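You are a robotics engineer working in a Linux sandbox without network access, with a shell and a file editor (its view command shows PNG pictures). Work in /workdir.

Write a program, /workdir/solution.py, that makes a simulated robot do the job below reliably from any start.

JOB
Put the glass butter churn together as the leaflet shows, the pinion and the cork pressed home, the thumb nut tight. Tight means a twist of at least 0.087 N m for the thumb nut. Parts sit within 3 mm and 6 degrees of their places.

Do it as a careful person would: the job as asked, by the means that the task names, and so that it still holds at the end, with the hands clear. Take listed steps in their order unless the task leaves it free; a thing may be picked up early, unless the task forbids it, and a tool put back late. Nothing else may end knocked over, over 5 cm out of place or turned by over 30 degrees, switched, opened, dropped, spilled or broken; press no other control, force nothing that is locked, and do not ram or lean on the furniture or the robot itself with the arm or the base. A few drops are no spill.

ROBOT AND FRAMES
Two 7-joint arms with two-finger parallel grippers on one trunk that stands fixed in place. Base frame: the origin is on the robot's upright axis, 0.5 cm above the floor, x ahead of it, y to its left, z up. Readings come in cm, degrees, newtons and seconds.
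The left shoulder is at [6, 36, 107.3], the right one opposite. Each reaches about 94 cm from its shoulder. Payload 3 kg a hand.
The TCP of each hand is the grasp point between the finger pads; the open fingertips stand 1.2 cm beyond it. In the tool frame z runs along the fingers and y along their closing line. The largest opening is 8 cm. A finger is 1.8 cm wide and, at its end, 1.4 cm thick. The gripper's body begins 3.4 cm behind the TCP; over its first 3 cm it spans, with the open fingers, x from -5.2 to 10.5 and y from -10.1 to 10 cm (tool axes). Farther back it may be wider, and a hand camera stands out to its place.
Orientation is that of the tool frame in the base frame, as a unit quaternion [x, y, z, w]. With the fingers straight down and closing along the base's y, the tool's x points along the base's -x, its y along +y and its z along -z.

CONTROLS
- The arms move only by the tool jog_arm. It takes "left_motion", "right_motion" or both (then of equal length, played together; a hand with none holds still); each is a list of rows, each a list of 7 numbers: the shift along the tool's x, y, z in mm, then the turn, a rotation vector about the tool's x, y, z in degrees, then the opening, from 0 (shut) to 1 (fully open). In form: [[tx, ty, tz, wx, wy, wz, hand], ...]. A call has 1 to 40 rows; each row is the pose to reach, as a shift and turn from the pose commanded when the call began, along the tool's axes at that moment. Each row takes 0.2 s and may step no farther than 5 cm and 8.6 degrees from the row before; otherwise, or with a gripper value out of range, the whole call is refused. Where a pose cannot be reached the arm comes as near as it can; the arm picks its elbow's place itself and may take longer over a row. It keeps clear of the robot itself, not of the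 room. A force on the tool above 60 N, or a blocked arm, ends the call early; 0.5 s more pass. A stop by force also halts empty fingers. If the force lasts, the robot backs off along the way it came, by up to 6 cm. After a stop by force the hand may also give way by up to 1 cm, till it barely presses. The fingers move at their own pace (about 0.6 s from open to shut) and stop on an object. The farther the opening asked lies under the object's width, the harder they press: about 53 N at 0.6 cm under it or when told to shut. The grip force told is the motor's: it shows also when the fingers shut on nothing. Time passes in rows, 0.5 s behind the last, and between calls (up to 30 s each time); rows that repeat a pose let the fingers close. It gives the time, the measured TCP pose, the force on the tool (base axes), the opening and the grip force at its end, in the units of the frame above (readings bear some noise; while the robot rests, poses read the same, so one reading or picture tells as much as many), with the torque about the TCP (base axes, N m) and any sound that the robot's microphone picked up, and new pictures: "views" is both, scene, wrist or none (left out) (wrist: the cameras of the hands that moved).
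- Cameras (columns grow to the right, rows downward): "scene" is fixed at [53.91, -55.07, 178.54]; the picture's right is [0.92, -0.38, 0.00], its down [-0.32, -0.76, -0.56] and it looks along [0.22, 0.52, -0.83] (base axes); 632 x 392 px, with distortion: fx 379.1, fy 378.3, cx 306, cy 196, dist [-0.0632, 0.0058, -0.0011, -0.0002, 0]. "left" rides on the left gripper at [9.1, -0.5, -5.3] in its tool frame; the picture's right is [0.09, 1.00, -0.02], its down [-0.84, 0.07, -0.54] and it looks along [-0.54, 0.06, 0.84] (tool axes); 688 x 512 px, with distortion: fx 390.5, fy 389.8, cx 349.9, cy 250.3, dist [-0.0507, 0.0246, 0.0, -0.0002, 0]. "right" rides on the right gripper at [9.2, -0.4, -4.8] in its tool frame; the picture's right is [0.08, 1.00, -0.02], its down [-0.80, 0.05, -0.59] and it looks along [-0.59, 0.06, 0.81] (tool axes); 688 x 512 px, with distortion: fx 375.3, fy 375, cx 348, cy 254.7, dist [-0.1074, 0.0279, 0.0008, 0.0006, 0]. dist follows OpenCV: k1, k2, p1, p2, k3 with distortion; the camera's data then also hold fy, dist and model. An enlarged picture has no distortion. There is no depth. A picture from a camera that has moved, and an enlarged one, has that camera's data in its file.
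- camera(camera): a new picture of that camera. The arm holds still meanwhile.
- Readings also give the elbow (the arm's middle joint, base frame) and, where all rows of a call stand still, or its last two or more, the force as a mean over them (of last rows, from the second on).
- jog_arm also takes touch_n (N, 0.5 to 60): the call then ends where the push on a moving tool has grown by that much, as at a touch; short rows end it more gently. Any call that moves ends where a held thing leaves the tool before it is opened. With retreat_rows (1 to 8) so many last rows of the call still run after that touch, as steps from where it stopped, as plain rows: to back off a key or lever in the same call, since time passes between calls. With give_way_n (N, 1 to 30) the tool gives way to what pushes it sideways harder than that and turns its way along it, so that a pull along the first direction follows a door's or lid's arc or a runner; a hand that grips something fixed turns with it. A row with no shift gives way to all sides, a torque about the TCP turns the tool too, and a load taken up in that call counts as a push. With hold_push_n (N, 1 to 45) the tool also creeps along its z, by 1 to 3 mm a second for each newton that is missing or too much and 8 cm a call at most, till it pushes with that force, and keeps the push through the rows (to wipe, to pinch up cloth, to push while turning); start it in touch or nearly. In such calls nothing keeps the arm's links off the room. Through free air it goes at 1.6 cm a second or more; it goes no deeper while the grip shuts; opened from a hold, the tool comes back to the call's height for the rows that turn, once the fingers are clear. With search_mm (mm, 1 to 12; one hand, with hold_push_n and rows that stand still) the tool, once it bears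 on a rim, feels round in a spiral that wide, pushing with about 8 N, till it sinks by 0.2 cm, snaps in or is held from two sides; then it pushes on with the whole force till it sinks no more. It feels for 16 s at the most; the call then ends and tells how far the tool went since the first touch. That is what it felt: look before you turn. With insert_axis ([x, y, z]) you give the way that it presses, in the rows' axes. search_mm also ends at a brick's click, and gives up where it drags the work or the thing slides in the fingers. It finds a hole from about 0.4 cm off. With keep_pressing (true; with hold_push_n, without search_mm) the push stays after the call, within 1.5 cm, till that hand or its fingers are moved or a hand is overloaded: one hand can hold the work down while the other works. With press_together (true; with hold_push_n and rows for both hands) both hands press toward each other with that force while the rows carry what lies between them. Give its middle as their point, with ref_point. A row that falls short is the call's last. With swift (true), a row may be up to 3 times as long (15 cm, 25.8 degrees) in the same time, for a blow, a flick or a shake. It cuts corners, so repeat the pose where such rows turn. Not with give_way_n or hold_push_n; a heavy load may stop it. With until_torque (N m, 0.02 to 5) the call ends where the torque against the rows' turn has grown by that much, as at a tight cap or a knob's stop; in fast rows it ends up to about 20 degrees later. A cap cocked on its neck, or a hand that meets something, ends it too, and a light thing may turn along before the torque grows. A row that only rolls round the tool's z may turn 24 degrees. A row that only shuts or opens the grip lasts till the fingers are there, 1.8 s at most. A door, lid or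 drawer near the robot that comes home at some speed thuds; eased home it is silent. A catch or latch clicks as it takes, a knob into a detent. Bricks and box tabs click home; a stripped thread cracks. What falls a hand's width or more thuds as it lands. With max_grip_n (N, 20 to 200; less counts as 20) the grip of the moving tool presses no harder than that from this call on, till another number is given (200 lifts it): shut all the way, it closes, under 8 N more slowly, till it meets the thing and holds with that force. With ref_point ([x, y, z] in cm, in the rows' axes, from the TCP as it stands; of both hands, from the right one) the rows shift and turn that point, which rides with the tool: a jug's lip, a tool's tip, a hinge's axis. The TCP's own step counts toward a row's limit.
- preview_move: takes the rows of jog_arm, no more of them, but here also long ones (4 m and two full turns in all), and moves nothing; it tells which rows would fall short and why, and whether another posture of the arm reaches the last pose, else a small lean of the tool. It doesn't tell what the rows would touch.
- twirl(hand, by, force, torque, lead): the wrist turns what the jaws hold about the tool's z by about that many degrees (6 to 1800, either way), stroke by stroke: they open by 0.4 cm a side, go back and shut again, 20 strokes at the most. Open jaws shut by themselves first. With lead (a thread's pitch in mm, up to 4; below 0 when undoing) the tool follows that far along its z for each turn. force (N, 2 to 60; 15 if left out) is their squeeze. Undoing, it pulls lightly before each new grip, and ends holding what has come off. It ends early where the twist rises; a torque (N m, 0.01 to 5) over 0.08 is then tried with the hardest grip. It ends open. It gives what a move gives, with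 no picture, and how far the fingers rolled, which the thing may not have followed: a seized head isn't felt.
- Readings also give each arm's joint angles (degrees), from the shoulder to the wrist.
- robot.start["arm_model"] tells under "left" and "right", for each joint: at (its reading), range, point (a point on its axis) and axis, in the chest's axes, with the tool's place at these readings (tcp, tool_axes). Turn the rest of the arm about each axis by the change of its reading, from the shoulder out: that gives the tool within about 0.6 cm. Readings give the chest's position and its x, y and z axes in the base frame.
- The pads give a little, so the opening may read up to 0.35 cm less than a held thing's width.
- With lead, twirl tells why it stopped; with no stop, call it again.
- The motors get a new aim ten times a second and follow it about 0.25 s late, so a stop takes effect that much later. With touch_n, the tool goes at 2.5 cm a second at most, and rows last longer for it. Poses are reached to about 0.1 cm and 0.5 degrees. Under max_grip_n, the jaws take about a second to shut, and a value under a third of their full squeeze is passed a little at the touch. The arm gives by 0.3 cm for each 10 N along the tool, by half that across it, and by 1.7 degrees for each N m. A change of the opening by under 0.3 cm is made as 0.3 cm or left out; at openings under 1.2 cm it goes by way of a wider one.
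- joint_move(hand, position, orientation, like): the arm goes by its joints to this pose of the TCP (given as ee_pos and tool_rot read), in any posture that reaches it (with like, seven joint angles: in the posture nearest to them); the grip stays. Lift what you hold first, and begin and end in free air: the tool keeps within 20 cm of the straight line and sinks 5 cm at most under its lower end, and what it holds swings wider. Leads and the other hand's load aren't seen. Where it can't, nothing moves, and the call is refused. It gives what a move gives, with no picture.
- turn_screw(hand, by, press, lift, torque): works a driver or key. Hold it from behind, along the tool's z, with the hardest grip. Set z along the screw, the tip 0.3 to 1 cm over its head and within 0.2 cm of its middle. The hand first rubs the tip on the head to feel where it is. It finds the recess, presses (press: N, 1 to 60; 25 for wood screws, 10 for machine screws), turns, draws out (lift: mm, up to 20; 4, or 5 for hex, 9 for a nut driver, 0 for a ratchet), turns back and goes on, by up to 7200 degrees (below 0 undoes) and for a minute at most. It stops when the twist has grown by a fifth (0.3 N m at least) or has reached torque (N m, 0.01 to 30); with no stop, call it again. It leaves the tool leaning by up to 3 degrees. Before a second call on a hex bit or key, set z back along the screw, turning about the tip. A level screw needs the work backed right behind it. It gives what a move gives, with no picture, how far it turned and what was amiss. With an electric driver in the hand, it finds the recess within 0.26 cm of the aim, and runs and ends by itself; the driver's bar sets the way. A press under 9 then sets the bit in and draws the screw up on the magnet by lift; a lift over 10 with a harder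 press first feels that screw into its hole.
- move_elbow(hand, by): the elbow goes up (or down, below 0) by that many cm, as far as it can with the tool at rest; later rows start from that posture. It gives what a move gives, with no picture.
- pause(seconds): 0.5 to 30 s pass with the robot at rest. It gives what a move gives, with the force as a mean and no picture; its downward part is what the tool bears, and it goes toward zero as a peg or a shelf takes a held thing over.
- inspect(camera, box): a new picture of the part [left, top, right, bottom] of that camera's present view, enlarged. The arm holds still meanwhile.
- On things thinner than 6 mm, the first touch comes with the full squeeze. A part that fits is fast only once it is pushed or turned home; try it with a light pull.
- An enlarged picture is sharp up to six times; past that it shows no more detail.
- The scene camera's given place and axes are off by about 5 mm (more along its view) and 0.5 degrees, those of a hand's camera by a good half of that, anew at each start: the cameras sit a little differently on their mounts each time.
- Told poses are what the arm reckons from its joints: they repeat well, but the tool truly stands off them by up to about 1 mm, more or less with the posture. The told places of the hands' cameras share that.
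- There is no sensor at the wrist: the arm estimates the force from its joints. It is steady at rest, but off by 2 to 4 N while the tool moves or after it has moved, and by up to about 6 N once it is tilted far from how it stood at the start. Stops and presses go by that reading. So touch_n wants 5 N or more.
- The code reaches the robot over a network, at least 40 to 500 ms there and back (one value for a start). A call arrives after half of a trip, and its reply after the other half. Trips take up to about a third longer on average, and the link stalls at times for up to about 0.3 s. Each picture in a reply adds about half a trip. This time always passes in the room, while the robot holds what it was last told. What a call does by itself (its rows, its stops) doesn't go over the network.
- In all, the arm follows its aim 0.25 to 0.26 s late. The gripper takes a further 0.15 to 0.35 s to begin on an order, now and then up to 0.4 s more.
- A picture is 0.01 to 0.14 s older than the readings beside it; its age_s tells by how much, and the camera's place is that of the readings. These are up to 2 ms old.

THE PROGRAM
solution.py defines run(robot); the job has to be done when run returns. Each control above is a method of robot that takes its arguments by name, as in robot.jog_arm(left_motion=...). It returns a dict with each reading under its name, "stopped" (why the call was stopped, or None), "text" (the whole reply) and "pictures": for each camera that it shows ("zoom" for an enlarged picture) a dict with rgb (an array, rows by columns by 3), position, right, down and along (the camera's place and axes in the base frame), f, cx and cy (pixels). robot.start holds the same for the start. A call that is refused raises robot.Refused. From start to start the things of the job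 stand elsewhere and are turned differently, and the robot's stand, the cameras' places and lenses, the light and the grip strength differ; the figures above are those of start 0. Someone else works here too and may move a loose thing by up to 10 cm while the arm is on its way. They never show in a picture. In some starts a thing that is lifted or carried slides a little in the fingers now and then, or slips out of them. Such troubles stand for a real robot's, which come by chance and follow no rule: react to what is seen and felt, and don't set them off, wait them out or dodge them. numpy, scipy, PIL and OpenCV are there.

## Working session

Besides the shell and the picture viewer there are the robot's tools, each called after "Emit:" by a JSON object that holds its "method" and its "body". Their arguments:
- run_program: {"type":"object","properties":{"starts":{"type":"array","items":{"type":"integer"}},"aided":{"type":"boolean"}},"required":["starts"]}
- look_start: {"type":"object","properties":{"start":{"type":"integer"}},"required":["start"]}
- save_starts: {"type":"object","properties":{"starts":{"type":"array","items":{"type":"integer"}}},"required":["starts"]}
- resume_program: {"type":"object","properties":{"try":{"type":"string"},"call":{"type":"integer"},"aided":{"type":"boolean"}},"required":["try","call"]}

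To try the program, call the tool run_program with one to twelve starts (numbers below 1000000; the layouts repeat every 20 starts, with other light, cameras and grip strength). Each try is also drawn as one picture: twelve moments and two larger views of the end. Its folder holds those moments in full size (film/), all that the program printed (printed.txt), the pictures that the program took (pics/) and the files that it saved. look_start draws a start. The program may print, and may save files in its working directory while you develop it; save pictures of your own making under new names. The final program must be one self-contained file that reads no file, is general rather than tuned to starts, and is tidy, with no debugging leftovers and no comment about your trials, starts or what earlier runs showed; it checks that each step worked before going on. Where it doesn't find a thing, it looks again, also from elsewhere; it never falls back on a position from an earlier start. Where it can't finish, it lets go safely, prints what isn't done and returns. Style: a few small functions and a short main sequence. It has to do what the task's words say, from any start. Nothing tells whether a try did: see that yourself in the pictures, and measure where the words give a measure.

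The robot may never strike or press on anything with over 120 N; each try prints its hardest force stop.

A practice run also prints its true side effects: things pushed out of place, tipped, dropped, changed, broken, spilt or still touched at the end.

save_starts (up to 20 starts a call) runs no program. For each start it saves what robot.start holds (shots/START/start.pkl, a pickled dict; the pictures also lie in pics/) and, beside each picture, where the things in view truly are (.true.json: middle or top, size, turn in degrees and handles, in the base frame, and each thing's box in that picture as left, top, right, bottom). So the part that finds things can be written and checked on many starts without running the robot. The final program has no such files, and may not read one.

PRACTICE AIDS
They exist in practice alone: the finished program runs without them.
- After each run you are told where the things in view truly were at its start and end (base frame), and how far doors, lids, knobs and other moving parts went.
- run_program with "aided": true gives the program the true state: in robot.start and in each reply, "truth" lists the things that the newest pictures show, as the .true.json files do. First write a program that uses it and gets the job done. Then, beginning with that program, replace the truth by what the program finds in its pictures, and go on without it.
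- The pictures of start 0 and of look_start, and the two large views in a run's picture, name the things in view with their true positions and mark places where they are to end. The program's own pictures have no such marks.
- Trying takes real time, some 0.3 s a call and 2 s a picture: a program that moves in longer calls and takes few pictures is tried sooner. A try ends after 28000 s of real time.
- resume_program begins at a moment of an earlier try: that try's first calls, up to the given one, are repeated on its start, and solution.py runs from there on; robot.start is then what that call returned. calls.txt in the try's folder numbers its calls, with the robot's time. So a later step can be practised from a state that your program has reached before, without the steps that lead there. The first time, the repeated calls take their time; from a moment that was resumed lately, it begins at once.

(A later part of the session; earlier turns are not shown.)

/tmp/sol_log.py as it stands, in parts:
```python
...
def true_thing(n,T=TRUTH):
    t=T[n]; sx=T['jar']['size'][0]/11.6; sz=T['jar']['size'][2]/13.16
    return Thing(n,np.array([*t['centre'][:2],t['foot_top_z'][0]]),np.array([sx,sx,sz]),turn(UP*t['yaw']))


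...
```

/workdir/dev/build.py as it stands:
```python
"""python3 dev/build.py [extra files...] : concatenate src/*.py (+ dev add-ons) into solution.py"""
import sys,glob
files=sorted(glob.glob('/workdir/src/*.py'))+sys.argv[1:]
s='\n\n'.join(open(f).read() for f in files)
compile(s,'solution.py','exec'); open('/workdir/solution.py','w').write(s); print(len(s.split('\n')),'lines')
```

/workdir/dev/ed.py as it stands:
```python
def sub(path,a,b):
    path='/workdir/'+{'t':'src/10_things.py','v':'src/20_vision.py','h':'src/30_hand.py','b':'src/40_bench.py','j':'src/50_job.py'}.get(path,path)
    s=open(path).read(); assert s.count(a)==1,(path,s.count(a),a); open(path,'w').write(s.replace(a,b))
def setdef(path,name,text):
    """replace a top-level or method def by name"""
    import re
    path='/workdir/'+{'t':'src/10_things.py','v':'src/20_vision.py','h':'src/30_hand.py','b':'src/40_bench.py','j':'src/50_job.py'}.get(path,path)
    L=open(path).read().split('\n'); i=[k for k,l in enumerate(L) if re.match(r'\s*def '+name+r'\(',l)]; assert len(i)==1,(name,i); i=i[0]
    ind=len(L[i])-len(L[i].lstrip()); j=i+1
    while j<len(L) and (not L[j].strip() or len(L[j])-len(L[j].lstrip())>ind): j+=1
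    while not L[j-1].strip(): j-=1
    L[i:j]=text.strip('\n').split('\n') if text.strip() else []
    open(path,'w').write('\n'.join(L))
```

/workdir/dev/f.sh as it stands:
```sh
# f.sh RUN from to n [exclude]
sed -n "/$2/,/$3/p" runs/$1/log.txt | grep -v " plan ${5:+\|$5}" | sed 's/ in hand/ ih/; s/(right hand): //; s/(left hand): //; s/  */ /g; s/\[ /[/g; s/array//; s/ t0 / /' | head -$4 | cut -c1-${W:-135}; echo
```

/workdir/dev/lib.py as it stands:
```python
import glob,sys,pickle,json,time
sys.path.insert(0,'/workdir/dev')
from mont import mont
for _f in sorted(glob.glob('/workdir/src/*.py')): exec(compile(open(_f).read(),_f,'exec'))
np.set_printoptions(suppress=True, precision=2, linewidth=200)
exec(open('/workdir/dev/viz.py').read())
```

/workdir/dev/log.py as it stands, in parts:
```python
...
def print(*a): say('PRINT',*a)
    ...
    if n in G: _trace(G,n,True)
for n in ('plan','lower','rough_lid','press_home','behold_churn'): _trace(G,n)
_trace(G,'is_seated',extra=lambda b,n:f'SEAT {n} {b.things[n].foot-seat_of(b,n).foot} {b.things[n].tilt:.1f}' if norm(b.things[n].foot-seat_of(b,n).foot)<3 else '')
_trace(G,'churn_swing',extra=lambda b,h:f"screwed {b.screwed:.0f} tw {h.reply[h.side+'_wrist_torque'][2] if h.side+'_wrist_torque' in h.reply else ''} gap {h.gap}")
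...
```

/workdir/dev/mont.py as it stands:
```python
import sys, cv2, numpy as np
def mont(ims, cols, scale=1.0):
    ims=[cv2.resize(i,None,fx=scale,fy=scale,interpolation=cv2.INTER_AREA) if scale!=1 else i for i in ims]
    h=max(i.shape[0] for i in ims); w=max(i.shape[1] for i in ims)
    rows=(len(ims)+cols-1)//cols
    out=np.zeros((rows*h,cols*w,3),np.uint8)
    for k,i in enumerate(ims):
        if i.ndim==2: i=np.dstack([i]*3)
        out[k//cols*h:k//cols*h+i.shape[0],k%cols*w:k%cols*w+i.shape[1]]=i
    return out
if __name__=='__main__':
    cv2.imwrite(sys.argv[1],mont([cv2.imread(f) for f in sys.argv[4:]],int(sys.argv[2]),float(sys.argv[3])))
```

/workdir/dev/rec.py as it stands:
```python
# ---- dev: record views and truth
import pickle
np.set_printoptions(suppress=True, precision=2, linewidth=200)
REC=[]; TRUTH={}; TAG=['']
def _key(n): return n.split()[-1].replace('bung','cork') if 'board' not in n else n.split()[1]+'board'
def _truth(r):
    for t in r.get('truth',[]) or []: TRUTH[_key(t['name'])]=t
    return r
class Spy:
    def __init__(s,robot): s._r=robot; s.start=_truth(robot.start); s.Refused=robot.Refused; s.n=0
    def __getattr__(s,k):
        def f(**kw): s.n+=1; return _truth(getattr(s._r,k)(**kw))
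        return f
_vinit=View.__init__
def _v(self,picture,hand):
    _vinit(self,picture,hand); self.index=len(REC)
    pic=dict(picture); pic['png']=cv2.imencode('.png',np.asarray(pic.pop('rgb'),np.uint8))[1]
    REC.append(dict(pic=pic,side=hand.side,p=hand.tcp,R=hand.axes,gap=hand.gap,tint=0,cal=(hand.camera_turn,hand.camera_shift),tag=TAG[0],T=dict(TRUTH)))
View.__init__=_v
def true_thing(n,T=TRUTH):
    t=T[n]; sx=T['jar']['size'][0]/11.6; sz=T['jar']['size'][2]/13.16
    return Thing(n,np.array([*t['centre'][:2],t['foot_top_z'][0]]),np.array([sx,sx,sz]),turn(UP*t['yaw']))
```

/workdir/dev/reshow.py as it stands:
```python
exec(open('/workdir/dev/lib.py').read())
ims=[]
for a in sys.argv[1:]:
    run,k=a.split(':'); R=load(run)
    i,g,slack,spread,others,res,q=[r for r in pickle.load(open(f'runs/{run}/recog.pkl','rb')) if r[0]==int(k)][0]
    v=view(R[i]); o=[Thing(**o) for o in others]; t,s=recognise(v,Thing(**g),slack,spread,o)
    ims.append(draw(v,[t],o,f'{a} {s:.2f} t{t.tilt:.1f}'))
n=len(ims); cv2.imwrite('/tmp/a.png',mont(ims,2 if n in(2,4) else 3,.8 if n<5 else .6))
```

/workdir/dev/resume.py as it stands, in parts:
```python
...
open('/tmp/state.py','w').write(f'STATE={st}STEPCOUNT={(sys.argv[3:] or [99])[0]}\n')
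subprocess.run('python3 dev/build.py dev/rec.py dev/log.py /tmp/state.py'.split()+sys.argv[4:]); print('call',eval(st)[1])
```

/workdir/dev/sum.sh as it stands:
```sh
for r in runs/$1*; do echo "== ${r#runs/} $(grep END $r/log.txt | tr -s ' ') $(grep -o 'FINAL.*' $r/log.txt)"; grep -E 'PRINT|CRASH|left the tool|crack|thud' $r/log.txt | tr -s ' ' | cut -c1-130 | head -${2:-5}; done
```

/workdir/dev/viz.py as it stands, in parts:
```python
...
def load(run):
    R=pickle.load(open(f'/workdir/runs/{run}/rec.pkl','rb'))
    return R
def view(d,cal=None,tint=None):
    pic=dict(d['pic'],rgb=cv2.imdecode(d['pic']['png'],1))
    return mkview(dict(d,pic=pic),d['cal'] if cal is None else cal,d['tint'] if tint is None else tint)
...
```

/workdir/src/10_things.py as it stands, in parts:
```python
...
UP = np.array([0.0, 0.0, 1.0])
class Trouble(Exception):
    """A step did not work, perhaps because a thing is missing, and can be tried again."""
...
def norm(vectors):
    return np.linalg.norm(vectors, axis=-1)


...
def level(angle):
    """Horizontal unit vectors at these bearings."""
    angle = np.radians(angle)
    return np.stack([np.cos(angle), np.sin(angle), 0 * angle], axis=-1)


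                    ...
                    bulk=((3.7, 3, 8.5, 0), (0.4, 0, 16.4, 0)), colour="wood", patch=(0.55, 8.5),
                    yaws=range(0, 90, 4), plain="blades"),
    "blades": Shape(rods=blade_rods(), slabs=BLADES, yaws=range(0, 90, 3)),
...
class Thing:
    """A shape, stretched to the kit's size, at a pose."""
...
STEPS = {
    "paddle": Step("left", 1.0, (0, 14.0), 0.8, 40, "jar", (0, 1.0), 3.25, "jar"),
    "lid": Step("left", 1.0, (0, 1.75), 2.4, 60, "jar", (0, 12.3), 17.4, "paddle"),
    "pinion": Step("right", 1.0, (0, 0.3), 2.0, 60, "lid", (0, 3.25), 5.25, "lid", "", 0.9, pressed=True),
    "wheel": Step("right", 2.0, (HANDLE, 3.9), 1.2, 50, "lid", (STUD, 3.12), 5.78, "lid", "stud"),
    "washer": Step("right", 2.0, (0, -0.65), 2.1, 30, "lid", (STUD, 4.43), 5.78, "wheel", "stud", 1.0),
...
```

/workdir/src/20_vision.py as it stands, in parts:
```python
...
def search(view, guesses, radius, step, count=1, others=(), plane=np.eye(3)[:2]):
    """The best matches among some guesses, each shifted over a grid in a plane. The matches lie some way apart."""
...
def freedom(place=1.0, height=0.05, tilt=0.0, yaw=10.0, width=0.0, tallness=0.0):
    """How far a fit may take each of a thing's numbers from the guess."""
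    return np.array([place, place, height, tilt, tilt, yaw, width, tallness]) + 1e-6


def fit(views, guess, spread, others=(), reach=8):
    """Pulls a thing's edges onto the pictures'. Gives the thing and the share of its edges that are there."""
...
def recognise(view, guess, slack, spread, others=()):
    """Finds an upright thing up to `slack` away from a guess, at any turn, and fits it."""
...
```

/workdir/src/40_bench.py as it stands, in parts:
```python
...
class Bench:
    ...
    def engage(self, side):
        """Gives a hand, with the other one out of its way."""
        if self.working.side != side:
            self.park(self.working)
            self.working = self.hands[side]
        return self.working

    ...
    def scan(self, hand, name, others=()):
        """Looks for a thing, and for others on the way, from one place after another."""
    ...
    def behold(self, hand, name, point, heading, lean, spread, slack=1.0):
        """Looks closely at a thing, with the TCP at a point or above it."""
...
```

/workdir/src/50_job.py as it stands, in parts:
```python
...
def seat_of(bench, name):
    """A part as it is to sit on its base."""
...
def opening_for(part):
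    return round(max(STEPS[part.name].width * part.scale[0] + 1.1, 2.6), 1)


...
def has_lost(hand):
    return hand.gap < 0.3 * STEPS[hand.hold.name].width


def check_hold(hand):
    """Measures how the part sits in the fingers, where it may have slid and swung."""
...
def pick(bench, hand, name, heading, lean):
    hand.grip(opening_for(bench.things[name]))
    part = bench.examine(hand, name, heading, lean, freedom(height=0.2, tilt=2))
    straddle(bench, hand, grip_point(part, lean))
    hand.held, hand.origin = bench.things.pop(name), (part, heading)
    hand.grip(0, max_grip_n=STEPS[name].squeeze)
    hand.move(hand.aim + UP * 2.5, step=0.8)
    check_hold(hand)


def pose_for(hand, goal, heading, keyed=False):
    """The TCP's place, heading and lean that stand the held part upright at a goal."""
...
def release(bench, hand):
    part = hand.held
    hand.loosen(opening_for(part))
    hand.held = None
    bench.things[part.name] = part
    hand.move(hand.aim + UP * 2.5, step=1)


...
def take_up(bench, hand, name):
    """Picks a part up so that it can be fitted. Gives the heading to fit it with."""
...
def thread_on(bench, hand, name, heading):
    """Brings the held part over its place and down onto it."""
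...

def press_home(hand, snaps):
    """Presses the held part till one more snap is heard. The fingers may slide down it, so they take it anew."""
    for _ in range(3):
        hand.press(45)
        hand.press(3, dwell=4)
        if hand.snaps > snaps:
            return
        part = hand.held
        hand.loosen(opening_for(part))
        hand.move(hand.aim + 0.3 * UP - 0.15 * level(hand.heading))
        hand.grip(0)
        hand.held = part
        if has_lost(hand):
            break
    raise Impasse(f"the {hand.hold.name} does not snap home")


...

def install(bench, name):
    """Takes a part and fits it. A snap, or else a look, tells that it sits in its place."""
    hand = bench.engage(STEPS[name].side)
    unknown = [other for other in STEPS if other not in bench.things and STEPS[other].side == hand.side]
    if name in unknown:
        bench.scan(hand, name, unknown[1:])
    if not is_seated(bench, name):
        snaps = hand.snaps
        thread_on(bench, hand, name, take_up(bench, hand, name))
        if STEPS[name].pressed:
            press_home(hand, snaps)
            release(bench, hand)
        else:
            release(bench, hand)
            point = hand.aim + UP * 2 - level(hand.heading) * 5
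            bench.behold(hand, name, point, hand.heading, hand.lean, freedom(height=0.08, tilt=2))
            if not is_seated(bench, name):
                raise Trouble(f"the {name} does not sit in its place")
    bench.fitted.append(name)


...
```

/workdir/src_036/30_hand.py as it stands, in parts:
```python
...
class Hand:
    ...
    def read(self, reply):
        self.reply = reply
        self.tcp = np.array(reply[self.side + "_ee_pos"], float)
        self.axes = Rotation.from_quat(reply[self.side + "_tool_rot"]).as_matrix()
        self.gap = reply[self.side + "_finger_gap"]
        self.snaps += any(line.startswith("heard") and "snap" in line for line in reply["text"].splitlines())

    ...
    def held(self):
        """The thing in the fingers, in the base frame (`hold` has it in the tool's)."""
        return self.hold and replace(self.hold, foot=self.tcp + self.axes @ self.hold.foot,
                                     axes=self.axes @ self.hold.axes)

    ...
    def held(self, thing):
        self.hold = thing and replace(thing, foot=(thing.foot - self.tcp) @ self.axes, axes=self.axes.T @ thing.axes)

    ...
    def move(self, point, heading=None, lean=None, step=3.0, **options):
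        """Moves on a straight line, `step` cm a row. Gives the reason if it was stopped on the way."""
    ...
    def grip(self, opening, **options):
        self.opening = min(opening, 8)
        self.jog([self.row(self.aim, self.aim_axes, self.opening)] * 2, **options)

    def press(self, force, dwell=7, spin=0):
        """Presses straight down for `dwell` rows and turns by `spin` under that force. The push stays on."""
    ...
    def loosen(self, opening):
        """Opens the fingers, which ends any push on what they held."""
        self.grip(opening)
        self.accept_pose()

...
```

```bash
cd /workdir && grep -n "3\.3\b\|8\.3\|3\.2\b\|16\.04" src/10_things.py | cut -c1-150; cat > /tmp/sv.py <<'E'
exec(open('/workdir/dev/lib.py').read())
from multiprocessing import Pool
def one(run):
    R=load(run); F=pickle.load(open(f'runs/{run}/fits.pkl','rb')); C={r[0]:r for r in pickle.load(open(f'runs/{run}/recog.pkl','rb'))}
    f=[f for f in F if len(f[0])==2 and f[1]['name']=='paddle'][0]
    T=R[-1]['T']; tt=true_thing('jar',T); vs=[view(R[i]) for i in f[0]]
    t=Thing(**C[f[0][0]][1]); s0=t.scale; sp=freedom(height=0.03, tallness=0.03)
    for v in vs: t,q=recognise(v,t,1,sp)
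    t,q=fit(vs,t,sp); t2,q2=fit(vs,t,freedom(height=0.03, tallness=0.03,tilt=1))
    return run,np.array([s0[0]/tt.scale[0],s0[2]/tt.scale[2],f[1]['scale'][2]/tt.scale[2],t.scale[2]/tt.scale[2],t2.scale[2]/tt.scale[2]])*100-100,q,t.tilt,q2,t2.tilt,t.foot[2]-tt.foot[2]-tt.scale[2]
if __name__=='__main__':
    O=Pool(2).map(one,sorted(p.split('/')[1] for p in glob.glob('runs/03[36]_*/recog.pkl')))
    A=np.array([o[1] for o in O]); print(A.mean(0),A.std(0),abs(A).max(0))
    for o in O:
        if abs(o[1][3])>1.2 or o[2]<.85: print(o[0],o[1],np.round(o[2:],2))
E
python3 /tmp/sv.py
```

```text
92:    corners = np.array([(0.5, 0, 8.3), (3.3, 0, 8.3), (3.3, 0, 3.2), (0.5, 0, 3.2)])
102:BLADES = (((-3.3, -0.298, 3.2), (3.3, 0.298, 8.3)), ((-0.298, -3.3, 3.2), (0.298, 3.3, 8.3)))
106:    "jar": Shape(rings=((4.9, 12.2, 0), (5.4, 13, 0), (5.35, 0.6, 0), (1.2, 3.2, 0), (0.9, 3.2, 0), (0.44, 2.5, 0)),
108:    "paddle": Shape(drums=((0.4, 0.35, 16.04, 0),), rings=((0.2, 16.4, 0),), rods=blade_rods(), slabs=BLADES,
123:                   cores=((3.15, 0, 0.87, 0),), bulk=((3.3, 0, 0.9, 0), (0.62, 3.5, 6.5, HANDLE)), colour="red",
[-0.33  0.79 -0.75  0.32  0.29] [0.79 0.88 1.23 1.67 1.32] [2.72 2.91 3.68 5.51 5.68]
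033_start60 [-1.09 -0.98 -2.28 -2.09 -1.26] [0.9  0.   0.93 0.27 0.04]
033_start64 [-0.69  0.21 -1.3   0.16 -0.7 ] [0.82 1.   0.91 0.32 0.07]
033_start69 [-1.32 -0.73 -3.68 -0.87 -0.99] [0.83 0.   0.93 0.5  0.06]
033_start75 [-0.96  0.62 -0.57 -2.08 -0.31] [0.78 1.   0.94 0.33 0.02]
033_start83 [-0.52  2.12 -0.56 -0.77  0.7 ] [ 0.8   1.    0.94  0.26 -0.06]
036_start77 [2.72 2.91 2.81 5.51 5.68] [ 0.82  1.    0.82  1.11 -0.64]
036_start78 [ 0.5   1.65 -1.84  4.14  1.09] [ 0.9   1.    0.95  0.21 -0.12]
036_start82 [-0.71  0.06 -1.29 -0.91 -0.34] [ 0.83  0.    0.94  0.58 -0.01]
036_start87 [-0.53  1.74  0.7   2.8   1.83] [ 0.89  1.    0.92  0.44 -0.02]
```

```bash
cd /workdir
python3 - <<'E'
exec(open('/workdir/dev/ed.py').read())
sub('b','freedom(height=0.03, tallness=0.03)','freedom(height=0.03, tilt=1, tallness=0.03)')
sub('t','yaws=range(0, 90, 4), plain="blades")','yaws=range(0, 90, 4), plain="blades", found=0.65)')
E
W=190 bash dev/f.sh 036_start84 "thread_on *pinion" END 16; for r in runs/03[36]*; do echo -n "${r#runs/} "; sed -n '/thread_on *pinion/,/install *wheel/p' $r/log.txt | grep "lower\|snap\|hold_push" | sed 's/.*lower/L/; s/.*hold_push_n.*snap.*\[.* \([0-9.]*\) *\] f.*/SNAP \1/; s/.*touch.*snap.*/TSNAP/; s/.*hold_push_n.*\[.* \([0-9.]*\) *\] f.*/P \1/' | tr '\n' ' ' | cut -c1-70; echo; done | paste - - - -| cut -c1-200
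```

```text
 177 #138 > thread_on pinion 28.89
 182 #142 glance lid[73.74 1.33 96.7 ] y5 t0.3 ERR[0.04 0.03 -0. ] y0 v42 (lid q0.91)
 182 #142 find_entry [73.77 1.33 101.83] ('q0.97 v[42]', ([73.7 , 1.3 , 101.89]))
 183 #144 check_hold pinion[73.87 1.42 102.24] y24 t0.2 ERR[0.07 0.02 0.04] y-120 q0.94 v[43] gap 1.61 ih [-0.98 -0.01 1.33]
 186 #147 settle 0.035 1
 190 #148 jog {'touch_n'} row 13 touch [73.79 1.4 101.63] f [-0.2, 1.2, 2.5] gap 1.61
 190 #148 lower 0.10 
 192 #149 jog {'hold_push_n'} None [73.72 1.46 101.29] f [-1.2, -2.9, 44.9] gap 1.63
 200 #154 jog {'hold_push_n'} None [73.58 1.45 101.31] f [0.0, -1.9, 46.2] gap 1.63
 208 #159 jog {'hold_push_n'} None [73.45 1.35 101.27] f [0.5, 0.4, 46.1] gap 1.63
 213 #163 PRINT Stopped, because the pinion does not snap home. Not done: pinion, wheel, washer, nut, screw, cork.
 214 #164 jog {'touch_n'} row 3 touch [73.45 1.12 101.48] f [0.0, 1.1, 1.7] gap 1.61
 216 #165 jog {'touch_n'} row 3 touch [73.43 1.15 101.48] f [0.2, -0.4, 1.0] gap 1.61
 216 #165 lower 14.81 
 224 #170 rest_at [57.03 -36.01 109.47] [-113.6, 44.5, 115.9, 143.2, -70.3, 39.4, -132.3] None
 224 #171 FINAL pad 0.1/+0.0/0 lid 0.1/+0.0/0 pin 0.1/-0.0/0 whe 24.8/-13.3/0 was 32.9/-14.6/0 nut 31.8/-15.9/0 cor 16.2/-11.9/0

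033_start57 L -0.07  SNAP 111.84 		033_start58 TSNAP L -0.06  P 99.52 	
033_start59 L 0.01  SNAP 109.06 		033_start60 TSNAP L -0.04  P 98.44 	
033_start64 L 0.13  SNAP  		033_start66 TSNAP L -0.09  P 102.73 	
033_start67 L 0.15  SNAP 103.96 		033_start69 L 0.09  SNAP 100.95 	
033_start71 L 0.14  SNAP 114.53 		033_start72 L 0.01  SNAP 110.58 	
033_start75 L 0.03  SNAP 113.83 		033_start83 L 0.00  SNAP  	
036_start74 TSNAP L -0.02  P 100.33 		036_start76 L 0.04  SNAP 113.07 	
036_start77 L 0.19  SNAP 111.57 		036_start78 	036_start79 L 0.16  SNAP 109.05 
	036_start80 L 0.07  SNAP 98.33 		036_start81 L 0.05  SNAP 114.63 
	036_start82 L 0.04  SNAP 114.54 		036_start84 L 0.10  P 101.29 P 101.31 P 101.27  213 #163 PRINT Stopped, because th
	036_start85 TSNAP L -0.16  P  		036_start86 L 0.09  SNAP 102.75 
	036_start87 		
```

```bash
cd /workdir && ls runs/036_start84; grep -n "heard" runs/036_start84/log.txt runs/036_start84/calls.txt | cut -c1-160 | head; python3 - <<'E'
exec(open('/workdir/dev/lib.py').read())
import re
for run in sorted(p.split('/')[1] for p in glob.glob('runs/03[36]_*/recog.pkl')):
    T=load(run)[-1]['T']; sz=T['jar']['size'][2]/13.16
    s=open(f'runs/{run}/log.txt').read()
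    if 'thread_on' not in s or not re.search('thread_on +pinion',s): continue
    s=s[re.search('thread_on +pinion',s).start():]; L=[l for l in s.split('\n')[:14] if ' jog ' in l][:3]
    z=[float(re.search(r'([\d.]+) *\] f',l)[1]) for l in L]; k=[i for i,l in enumerate(L) if 'hold_push' in l][0]
    print(run[4:],round((T['pinion']['foot_top_z'][0]-T['paddle']['foot_top_z'][0])/sz,2),round(z[k-1]-z[k],2),'T' if 'snap' in L[k-1] else 'P' if 'snap' in L[k] else '-',end=' | ')
E
```

```text
calls.txt
film
film.png
fits.pkl
log.txt
pics
printed.txt
rec.pkl
recog.pkl
solution.py
states.txt
start57 14.45 0.27 P | start58 14.45 0.23 T | start59 14.44 0.15 P | start60 14.52 0.0 T | start64 14.48 0.14 P | start66 14.39 0.13 T | start67 14.57 0.16 P | start69 14.37 0.16 P | start71 14.47 0.34 P | start72 14.49 0.37 P | start75 14.46 0.14 P | start83 14.48 0.44 P | start74 14.48 0.34 T | start76 14.47 0.16 P | start77 14.45 0.24 P | start79 14.44 0.2 P | start80 14.41 0.22 P | start81 14.48 0.13 P | start82 14.4 0.42 P | start84 16.91 0.34 - | start85 14.46 0.03 T | start86 14.39 0.13 P | 
```

```bash
cd /workdir && sed -n 148,151p runs/036_start84/calls.txt | cut -c1-200; cat > solution.py <<'E'
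import numpy as np
from scipy.spatial.transform import Rotation
def run(robot):
    s=robot.start; print(s['text'][-400:])
    R=Rotation.from_quat(s['right_tool_rot']).as_matrix(); dn=-R[2]
    def tell(r):
        print(r['right_ee_pos'],r['right_wrist_force'],r['stopped'],[l for l in r['text'].split('\n') if 'heard' in l],[(t['name'],t['foot_top_z']) for t in r.get('truth',[]) if t['name'].split()[-1] in('pinion','paddle','lid')])
    tell(robot.jog_arm(right_motion=[[0]*7]*2,views='both'))
    tell(robot.jog_arm(right_motion=[[0]*7]*8,hold_push_n=45,insert_axis=dn.tolist(),views='both'))
    for k in range(3):
        tell(robot.jog_arm(right_motion=[[*(dn*.7).tolist(),0,0,0,0]]*3,views='both'))
    tell(robot.jog_arm(right_motion=[[*(-dn*k*3).tolist(),0,0,0,0] for k in range(1,11)],views='both'))
E
```

```text
148 189.7 s jog_arm
149 192.0 s jog_arm
150 193.6 s jog_arm
151 195.1 s jog_arm
```

Emit:
{"method": "resume_program", "body": {"try": "036_start84", "call": 148, "aided": true}}

```text
start 84: the program ran to its end; ended at 199 s after 6 calls; force stops 1, the hardest at 60 N; side effects: churn pinion is still touched; picture: runs/037_start84/film.png
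truly, at the start (base frame, cm): butter churn jar middle [73.7, 1.4, 91.0], turned -18.0 degrees; churn paddle middle [72.2, 28.6, 93.7], turned 87.0 degrees; churn lid middle [68.4, 17.0, 88.4], turned -150.0 degrees; crank wheel middle [73.2, -22.8, 89.7], turned 145.0 degrees; steel washer middle [75.3, -31.2, 86.7], turned -5.0 degrees; cork bung middle [76.7, -14.0, 86.8], turned 43.0 degrees; brass pinion middle [66.3, -12.2, 86.4], turned 133.0 degrees; thumb nut middle [67.5, -28.6, 86.4], turned -39.0 degrees; churn lid board middle [70.5, 24.6, 86.2], turned -93.0 degrees; churn gear board middle [71.4, -22.7, 85.5], turned -95.0 degrees
truly, at the end (base frame, cm): butter churn jar middle [73.7, 1.4, 91.0], turned -18.0 degrees; churn paddle middle [73.7, 1.4, 93.7], turned 65.0 degrees; churn lid middle [73.7, 1.5, 99.5], turned 6.0 degrees; crank wheel middle [73.2, -22.8, 89.7], turned 145.0 degrees; steel washer middle [75.3, -31.2, 86.7], turned -5.0 degrees; cork bung middle [76.7, -14.0, 86.8], turned 43.0 degrees; brass pinion middle [73.8, 1.6, 100.9], turned 141.0 degrees; thumb nut middle [67.5, -28.6, 86.4], turned -39.0 degrees; apple ring middle [89.1, -11.9, 84.8], turned 0.0 degrees; churn lid board middle [70.5, 24.6, 86.2], turned -93.0 degrees; breakfast bowl middle [91.8, 19.1, 87.8], turned 0.0 degrees; churn gear board middle [71.5, -22.7, 85.5], turned -95.0 degrees; apple ring middle [89.5, -19.0, 84.9], turned 0.0 degrees; larder cupboard drawer middle [88.2, -11.1, 72.1], slid to 0.0 (shut 0.0, open 56.4); apple ring middle [90.0, -26.0, 84.9], turned 0.0 degrees; fruit dryer heat dial middle [99.9, -19.4, 87.9], turned to 0.0 degrees (shut 0.0, open 210.0)
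truly, parts that move: linen unit top drawer slides from 0 (shut) to 564 (open) mm: 0 at the start, 0 to 0 on the way, 0 at the end; kitchen scale tare button slides from 0 (shut) to 2 (open) mm: -0 at the start, -0 to -0 on the way, -0 at the end; larder cupboard drawer slides from 0 (shut) to 564 (open) mm: 0 at the start, 0 to 0 on the way, 0 at the end; fruit dryer top tray slides from 0 (shut) to 161 (open) mm: 0 at the start, 0 to 0 on the way, 0 at the end; fruit dryer heat dial turns from 0 (shut) to 210 (open) degrees: 0 at the start, 0 to 0 on the way, 0 at the end
54.1, 66.4, 91.8, -76.2, 40.4, -139.2]
right_elbow: [34.42, -39.2, 123.2]
right joints allow a turn about the tool's z of: [330.0, -70.0]
chest position: [-0.0, 0.01, 107.3]
chest axes: [[1.0, 0.0, 0.0], [0.0, 1.0, 0.0], [0.0, 0.0, 1.0]]
stopped in row 13 (right hand): the force on the tool changed by as much as was asked; the commanded pose now lies on the row's line, as far along as the tool got
[73.84, 1.33, 101.65] [0.5, 0.3, 1.6] None [] [('churn paddle', [85.5, 101.8]), ('churn lid', [96.7, 102.4]), ('brass pinion', [100.0, 101.8])]
[73.76, 1.47, 101.29] [0.3, -2.0, 44.3] None [] [('churn paddle', [85.5, 101.8]), ('churn lid', [96.7, 102.4]), ('brass pinion', [99.9, 101.7])]
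[73.75, 1.47, 101.29] [0.4, -2.3, 46.0] None [] [('churn paddle', [85.5, 101.8]), ('churn lid', [96.7, 102.4]), ('brass pinion', [99.9, 101.7])]
[73.73, 1.48, 101.29] [2.5, -0.2, 46.2] None [] [('churn paddle', [85.5, 101.8]), ('churn lid', [96.7, 102.4]), ('brass pinion', [99.9, 101.7])]
[73.73, 1.48, 101.29] [2.4, -0.5, 46.2] None [] [('churn paddle', [85.5, 101.8]), ('churn lid', [96.7, 102.4]), ('brass pinion', [99.9, 101.7])]
[73.87, 1.54, 101.33] [-0.9, 0.0, 1.4] stopped in row 3 (right hand): the force on the tool passed its limit at 60 N (the readings are from after the stop); the commanded pose is now the measured one [] [('churn paddle', [85.5, 101.8]), ('churn lid', [96.7, 102.4]), ('brass pinion', [100.0, 101.8])]
```

```bash
cd /workdir && python3 - <<'E'
import re,glob,numpy as np
n=0
for f in sorted(glob.glob('runs/0[23]*/log.txt')):
    s=open(f).read()
    if 'calibrate' not in s: continue
    n+=1; out=[]; prev=None; z0=None
    for l in s.split('\n'):
        m=re.search(r'examine (\w+)\[(.*?)\]',l)
        if m: z0=float(m[2].split()[2]); prev=None; name=m[1]
        m=re.search(r'check_hold +(\w+)\[(.*?)\] y\S+ t(\S+).*in hand \[(.*?)\]',l)
        if m:
            h=np.array(m[4].split(),float); z=float(m[2].split()[2])
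            d=z0+2.5-z if prev is None else np.linalg.norm(h-prev)
            if d>.45: out.append(f"{m[1]} {'lift' if prev is None else 'carry'} {d:.1f} t{m[3]}")
            prev=h
        if 'left the to' in l or 'not in the fingers' in l or 'not sit well' in l: out.append(f"{name} {'OUT' if 'well' not in l else 'ASKEW'} {'lift' if prev is None else 'carry'}")
    if out: print(f[5:-8],'; '.join(dict.fromkeys(out))[:150])
print(n)
E
```

```text
021_start46 wheel ASKEW lift
021_start51 paddle OUT carry
026_start53 lid OUT lift
026_start54 lid carry 0.6 t3.2; cork OUT carry
029_start56 paddle carry 2.0 t7.6
029_start62 paddle carry 1.1 t5.7; paddle carry 0.7 t3.8
029_start68 paddle carry 0.9 t7.2
033_start57 wheel ASKEW lift
033_start60 wheel OUT lift
033_start69 paddle lift 0.5 t2.9; lid OUT lift
035_start58 lid carry 0.5 t2.5
036_start77 lid lift 0.5 t0.6; lid lift 1.3 t0.7
036_start78 paddle carry 2.4 t6.5
036_start87 paddle carry 1.0 t8.0; paddle carry 1.0 t7.2
45
```

```bash
cd /workdir && python3 - <<'E'
exec(open('/workdir/dev/ed.py').read())
setdef('j','press_home','''
def press_home(hand, snaps):
    """Presses the held part home. Without one more snap, the fingers take it anew, as they may have slid down it."""
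    for again in (True, True, False):
        hand.press(47)
        hand.press(3, dwell=4)
        if hand.snaps > snaps or not again:
            return
        part = hand.held
        hand.loosen(opening_for(part))
        hand.move(hand.aim + 0.3 * UP - 0.15 * level(hand.heading))
        hand.grip(0)
        hand.held = part
        check_hold(hand)
''')
setdef('j','install','''
def install(bench, name):
    """Takes a part and fits it. A snap, or else a look, tells that it sits in its place."""
    hand = bench.engage(STEPS[name].side)
    unknown = [other for other in STEPS if other not in bench.things and STEPS[other].side == hand.side]
    if name in unknown:
        bench.scan(hand, name, unknown[1:])
    if not is_seated(bench, bench.things[name]):
        heading, snaps = take_up(bench, hand, name), hand.snaps
        thread_on(bench, hand, name, heading)
        if STEPS[name].pressed:
            press_home(hand, snaps)
        release(bench, hand)
        if hand.snaps == snaps:
            point = hand.aim + UP * 2 - level(hand.heading) * 5
            bench.behold(hand, name, point, hand.heading, hand.lean, freedom(height=0.08, tilt=2))
            if not is_seated(bench, bench.things[name]):
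                raise Trouble(f"the {name} does not sit in its place")
    bench.fitted.append(name)
''')
setdef('j','is_seated','''
def is_seated(bench, part):
    off = part.foot - seat_of(bench, part.name).foot
    loose = 2 if part.name == "paddle" else 1   # it leans till the lid holds it
    return max(norm(off[:2]), abs(off[2])) < 0.6 * loose and part.tilt < 6 * loose
''')
sub('j','''    hand.move(hand.aim + UP * 2.5, step=0.8)
    check_hold(hand)
''','''    hand.move(hand.aim + UP * 2.5, step=0.8)
    check_hold(hand)
    if hand.held.foot[2] < part.foot[2] + 1.6:
        raise Trouble(f"the {name} has slid down in the fingers")
''')
sub('dev/log.py','''extra=lambda b,n:f'SEAT {n} {b.things[n].foot-seat_of(b,n).foot} {b.things[n].tilt:.1f}' if norm(b.things[n].foot-seat_of(b,n).foot)<3 else \'\'''','''extra=lambda b,p:f'SEAT {p.name} {p.foot-seat_of(b,p.name).foot} {p.tilt:.1f}' if norm(p.foot-seat_of(b,p.name).foot)<3 else \'\'''')
E
bash dev/sum.sh 036 3 | grep -v "^==" | cut -c1-100 | head -20; for r in runs/036*; do sed -n '/thread_on *cork/,/END/p' $r/log.txt | grep "lower\|snap\|hold_push" | sed 's/.*lower/L/; s/.*hold_push_n.*snap.*/SNAP/; s/.*touch.*snap.*/TSNAP/; s/.*hold_push_n.*/P/' | tr '\n' ' ' | cut -c1-70; done | tr '\n' '|'; python3 dev/build.py dev/rec.py dev/log.py
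```

```text
 36 #33 PRINT trouble: the paddle is not where it was
 87 #76 PRINT trouble: the jar is not where it was
 107 #89 PRINT trouble: the paddle is not where it was
 398 #237 PRINT trouble: the nut is not where it was
 213 #163 PRINT Stopped, because the pinion does not snap home. Not done: pinion, wheel, washer, nut
 129 #111 PRINT trouble: the paddle is not where it was
 189 #202 PRINT Stopped, because could not find the paddle. Not done: paddle, lid, pinion, wheel, wa
L 0.54  SNAP |L 0.59  SNAP |L 0.74  SNAP |L 0.55  SNAP |L 0.56  SNAP |L 0.54  SNAP |L 0.43  SNAP |L 0.43  SNAP |L 0.46  SNAP |1361 lines
```

```bash
cd /workdir && python3 - <<'E'
exec(open('/workdir/dev/ed.py').read())
setdef('j','press_home','''
def press_home(hand, snaps):
    """Presses the held part home. Without one more snap, the fingers take it anew, as they may have slid down it."""
    for trial in range(3):
        if trial:
            part = hand.held
            hand.loosen(opening_for(part))
            hand.move(hand.aim + 0.3 * UP - 0.15 * level(hand.heading))
            hand.grip(0)
            hand.held = part
        if has_lost(hand):
            return
        hand.press(45)
        hand.press(3, dwell=4)
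        if hand.snaps > snaps:
            return
''')
E
python3 dev/build.py dev/rec.py dev/log.py
```

```text
1363 lines
```

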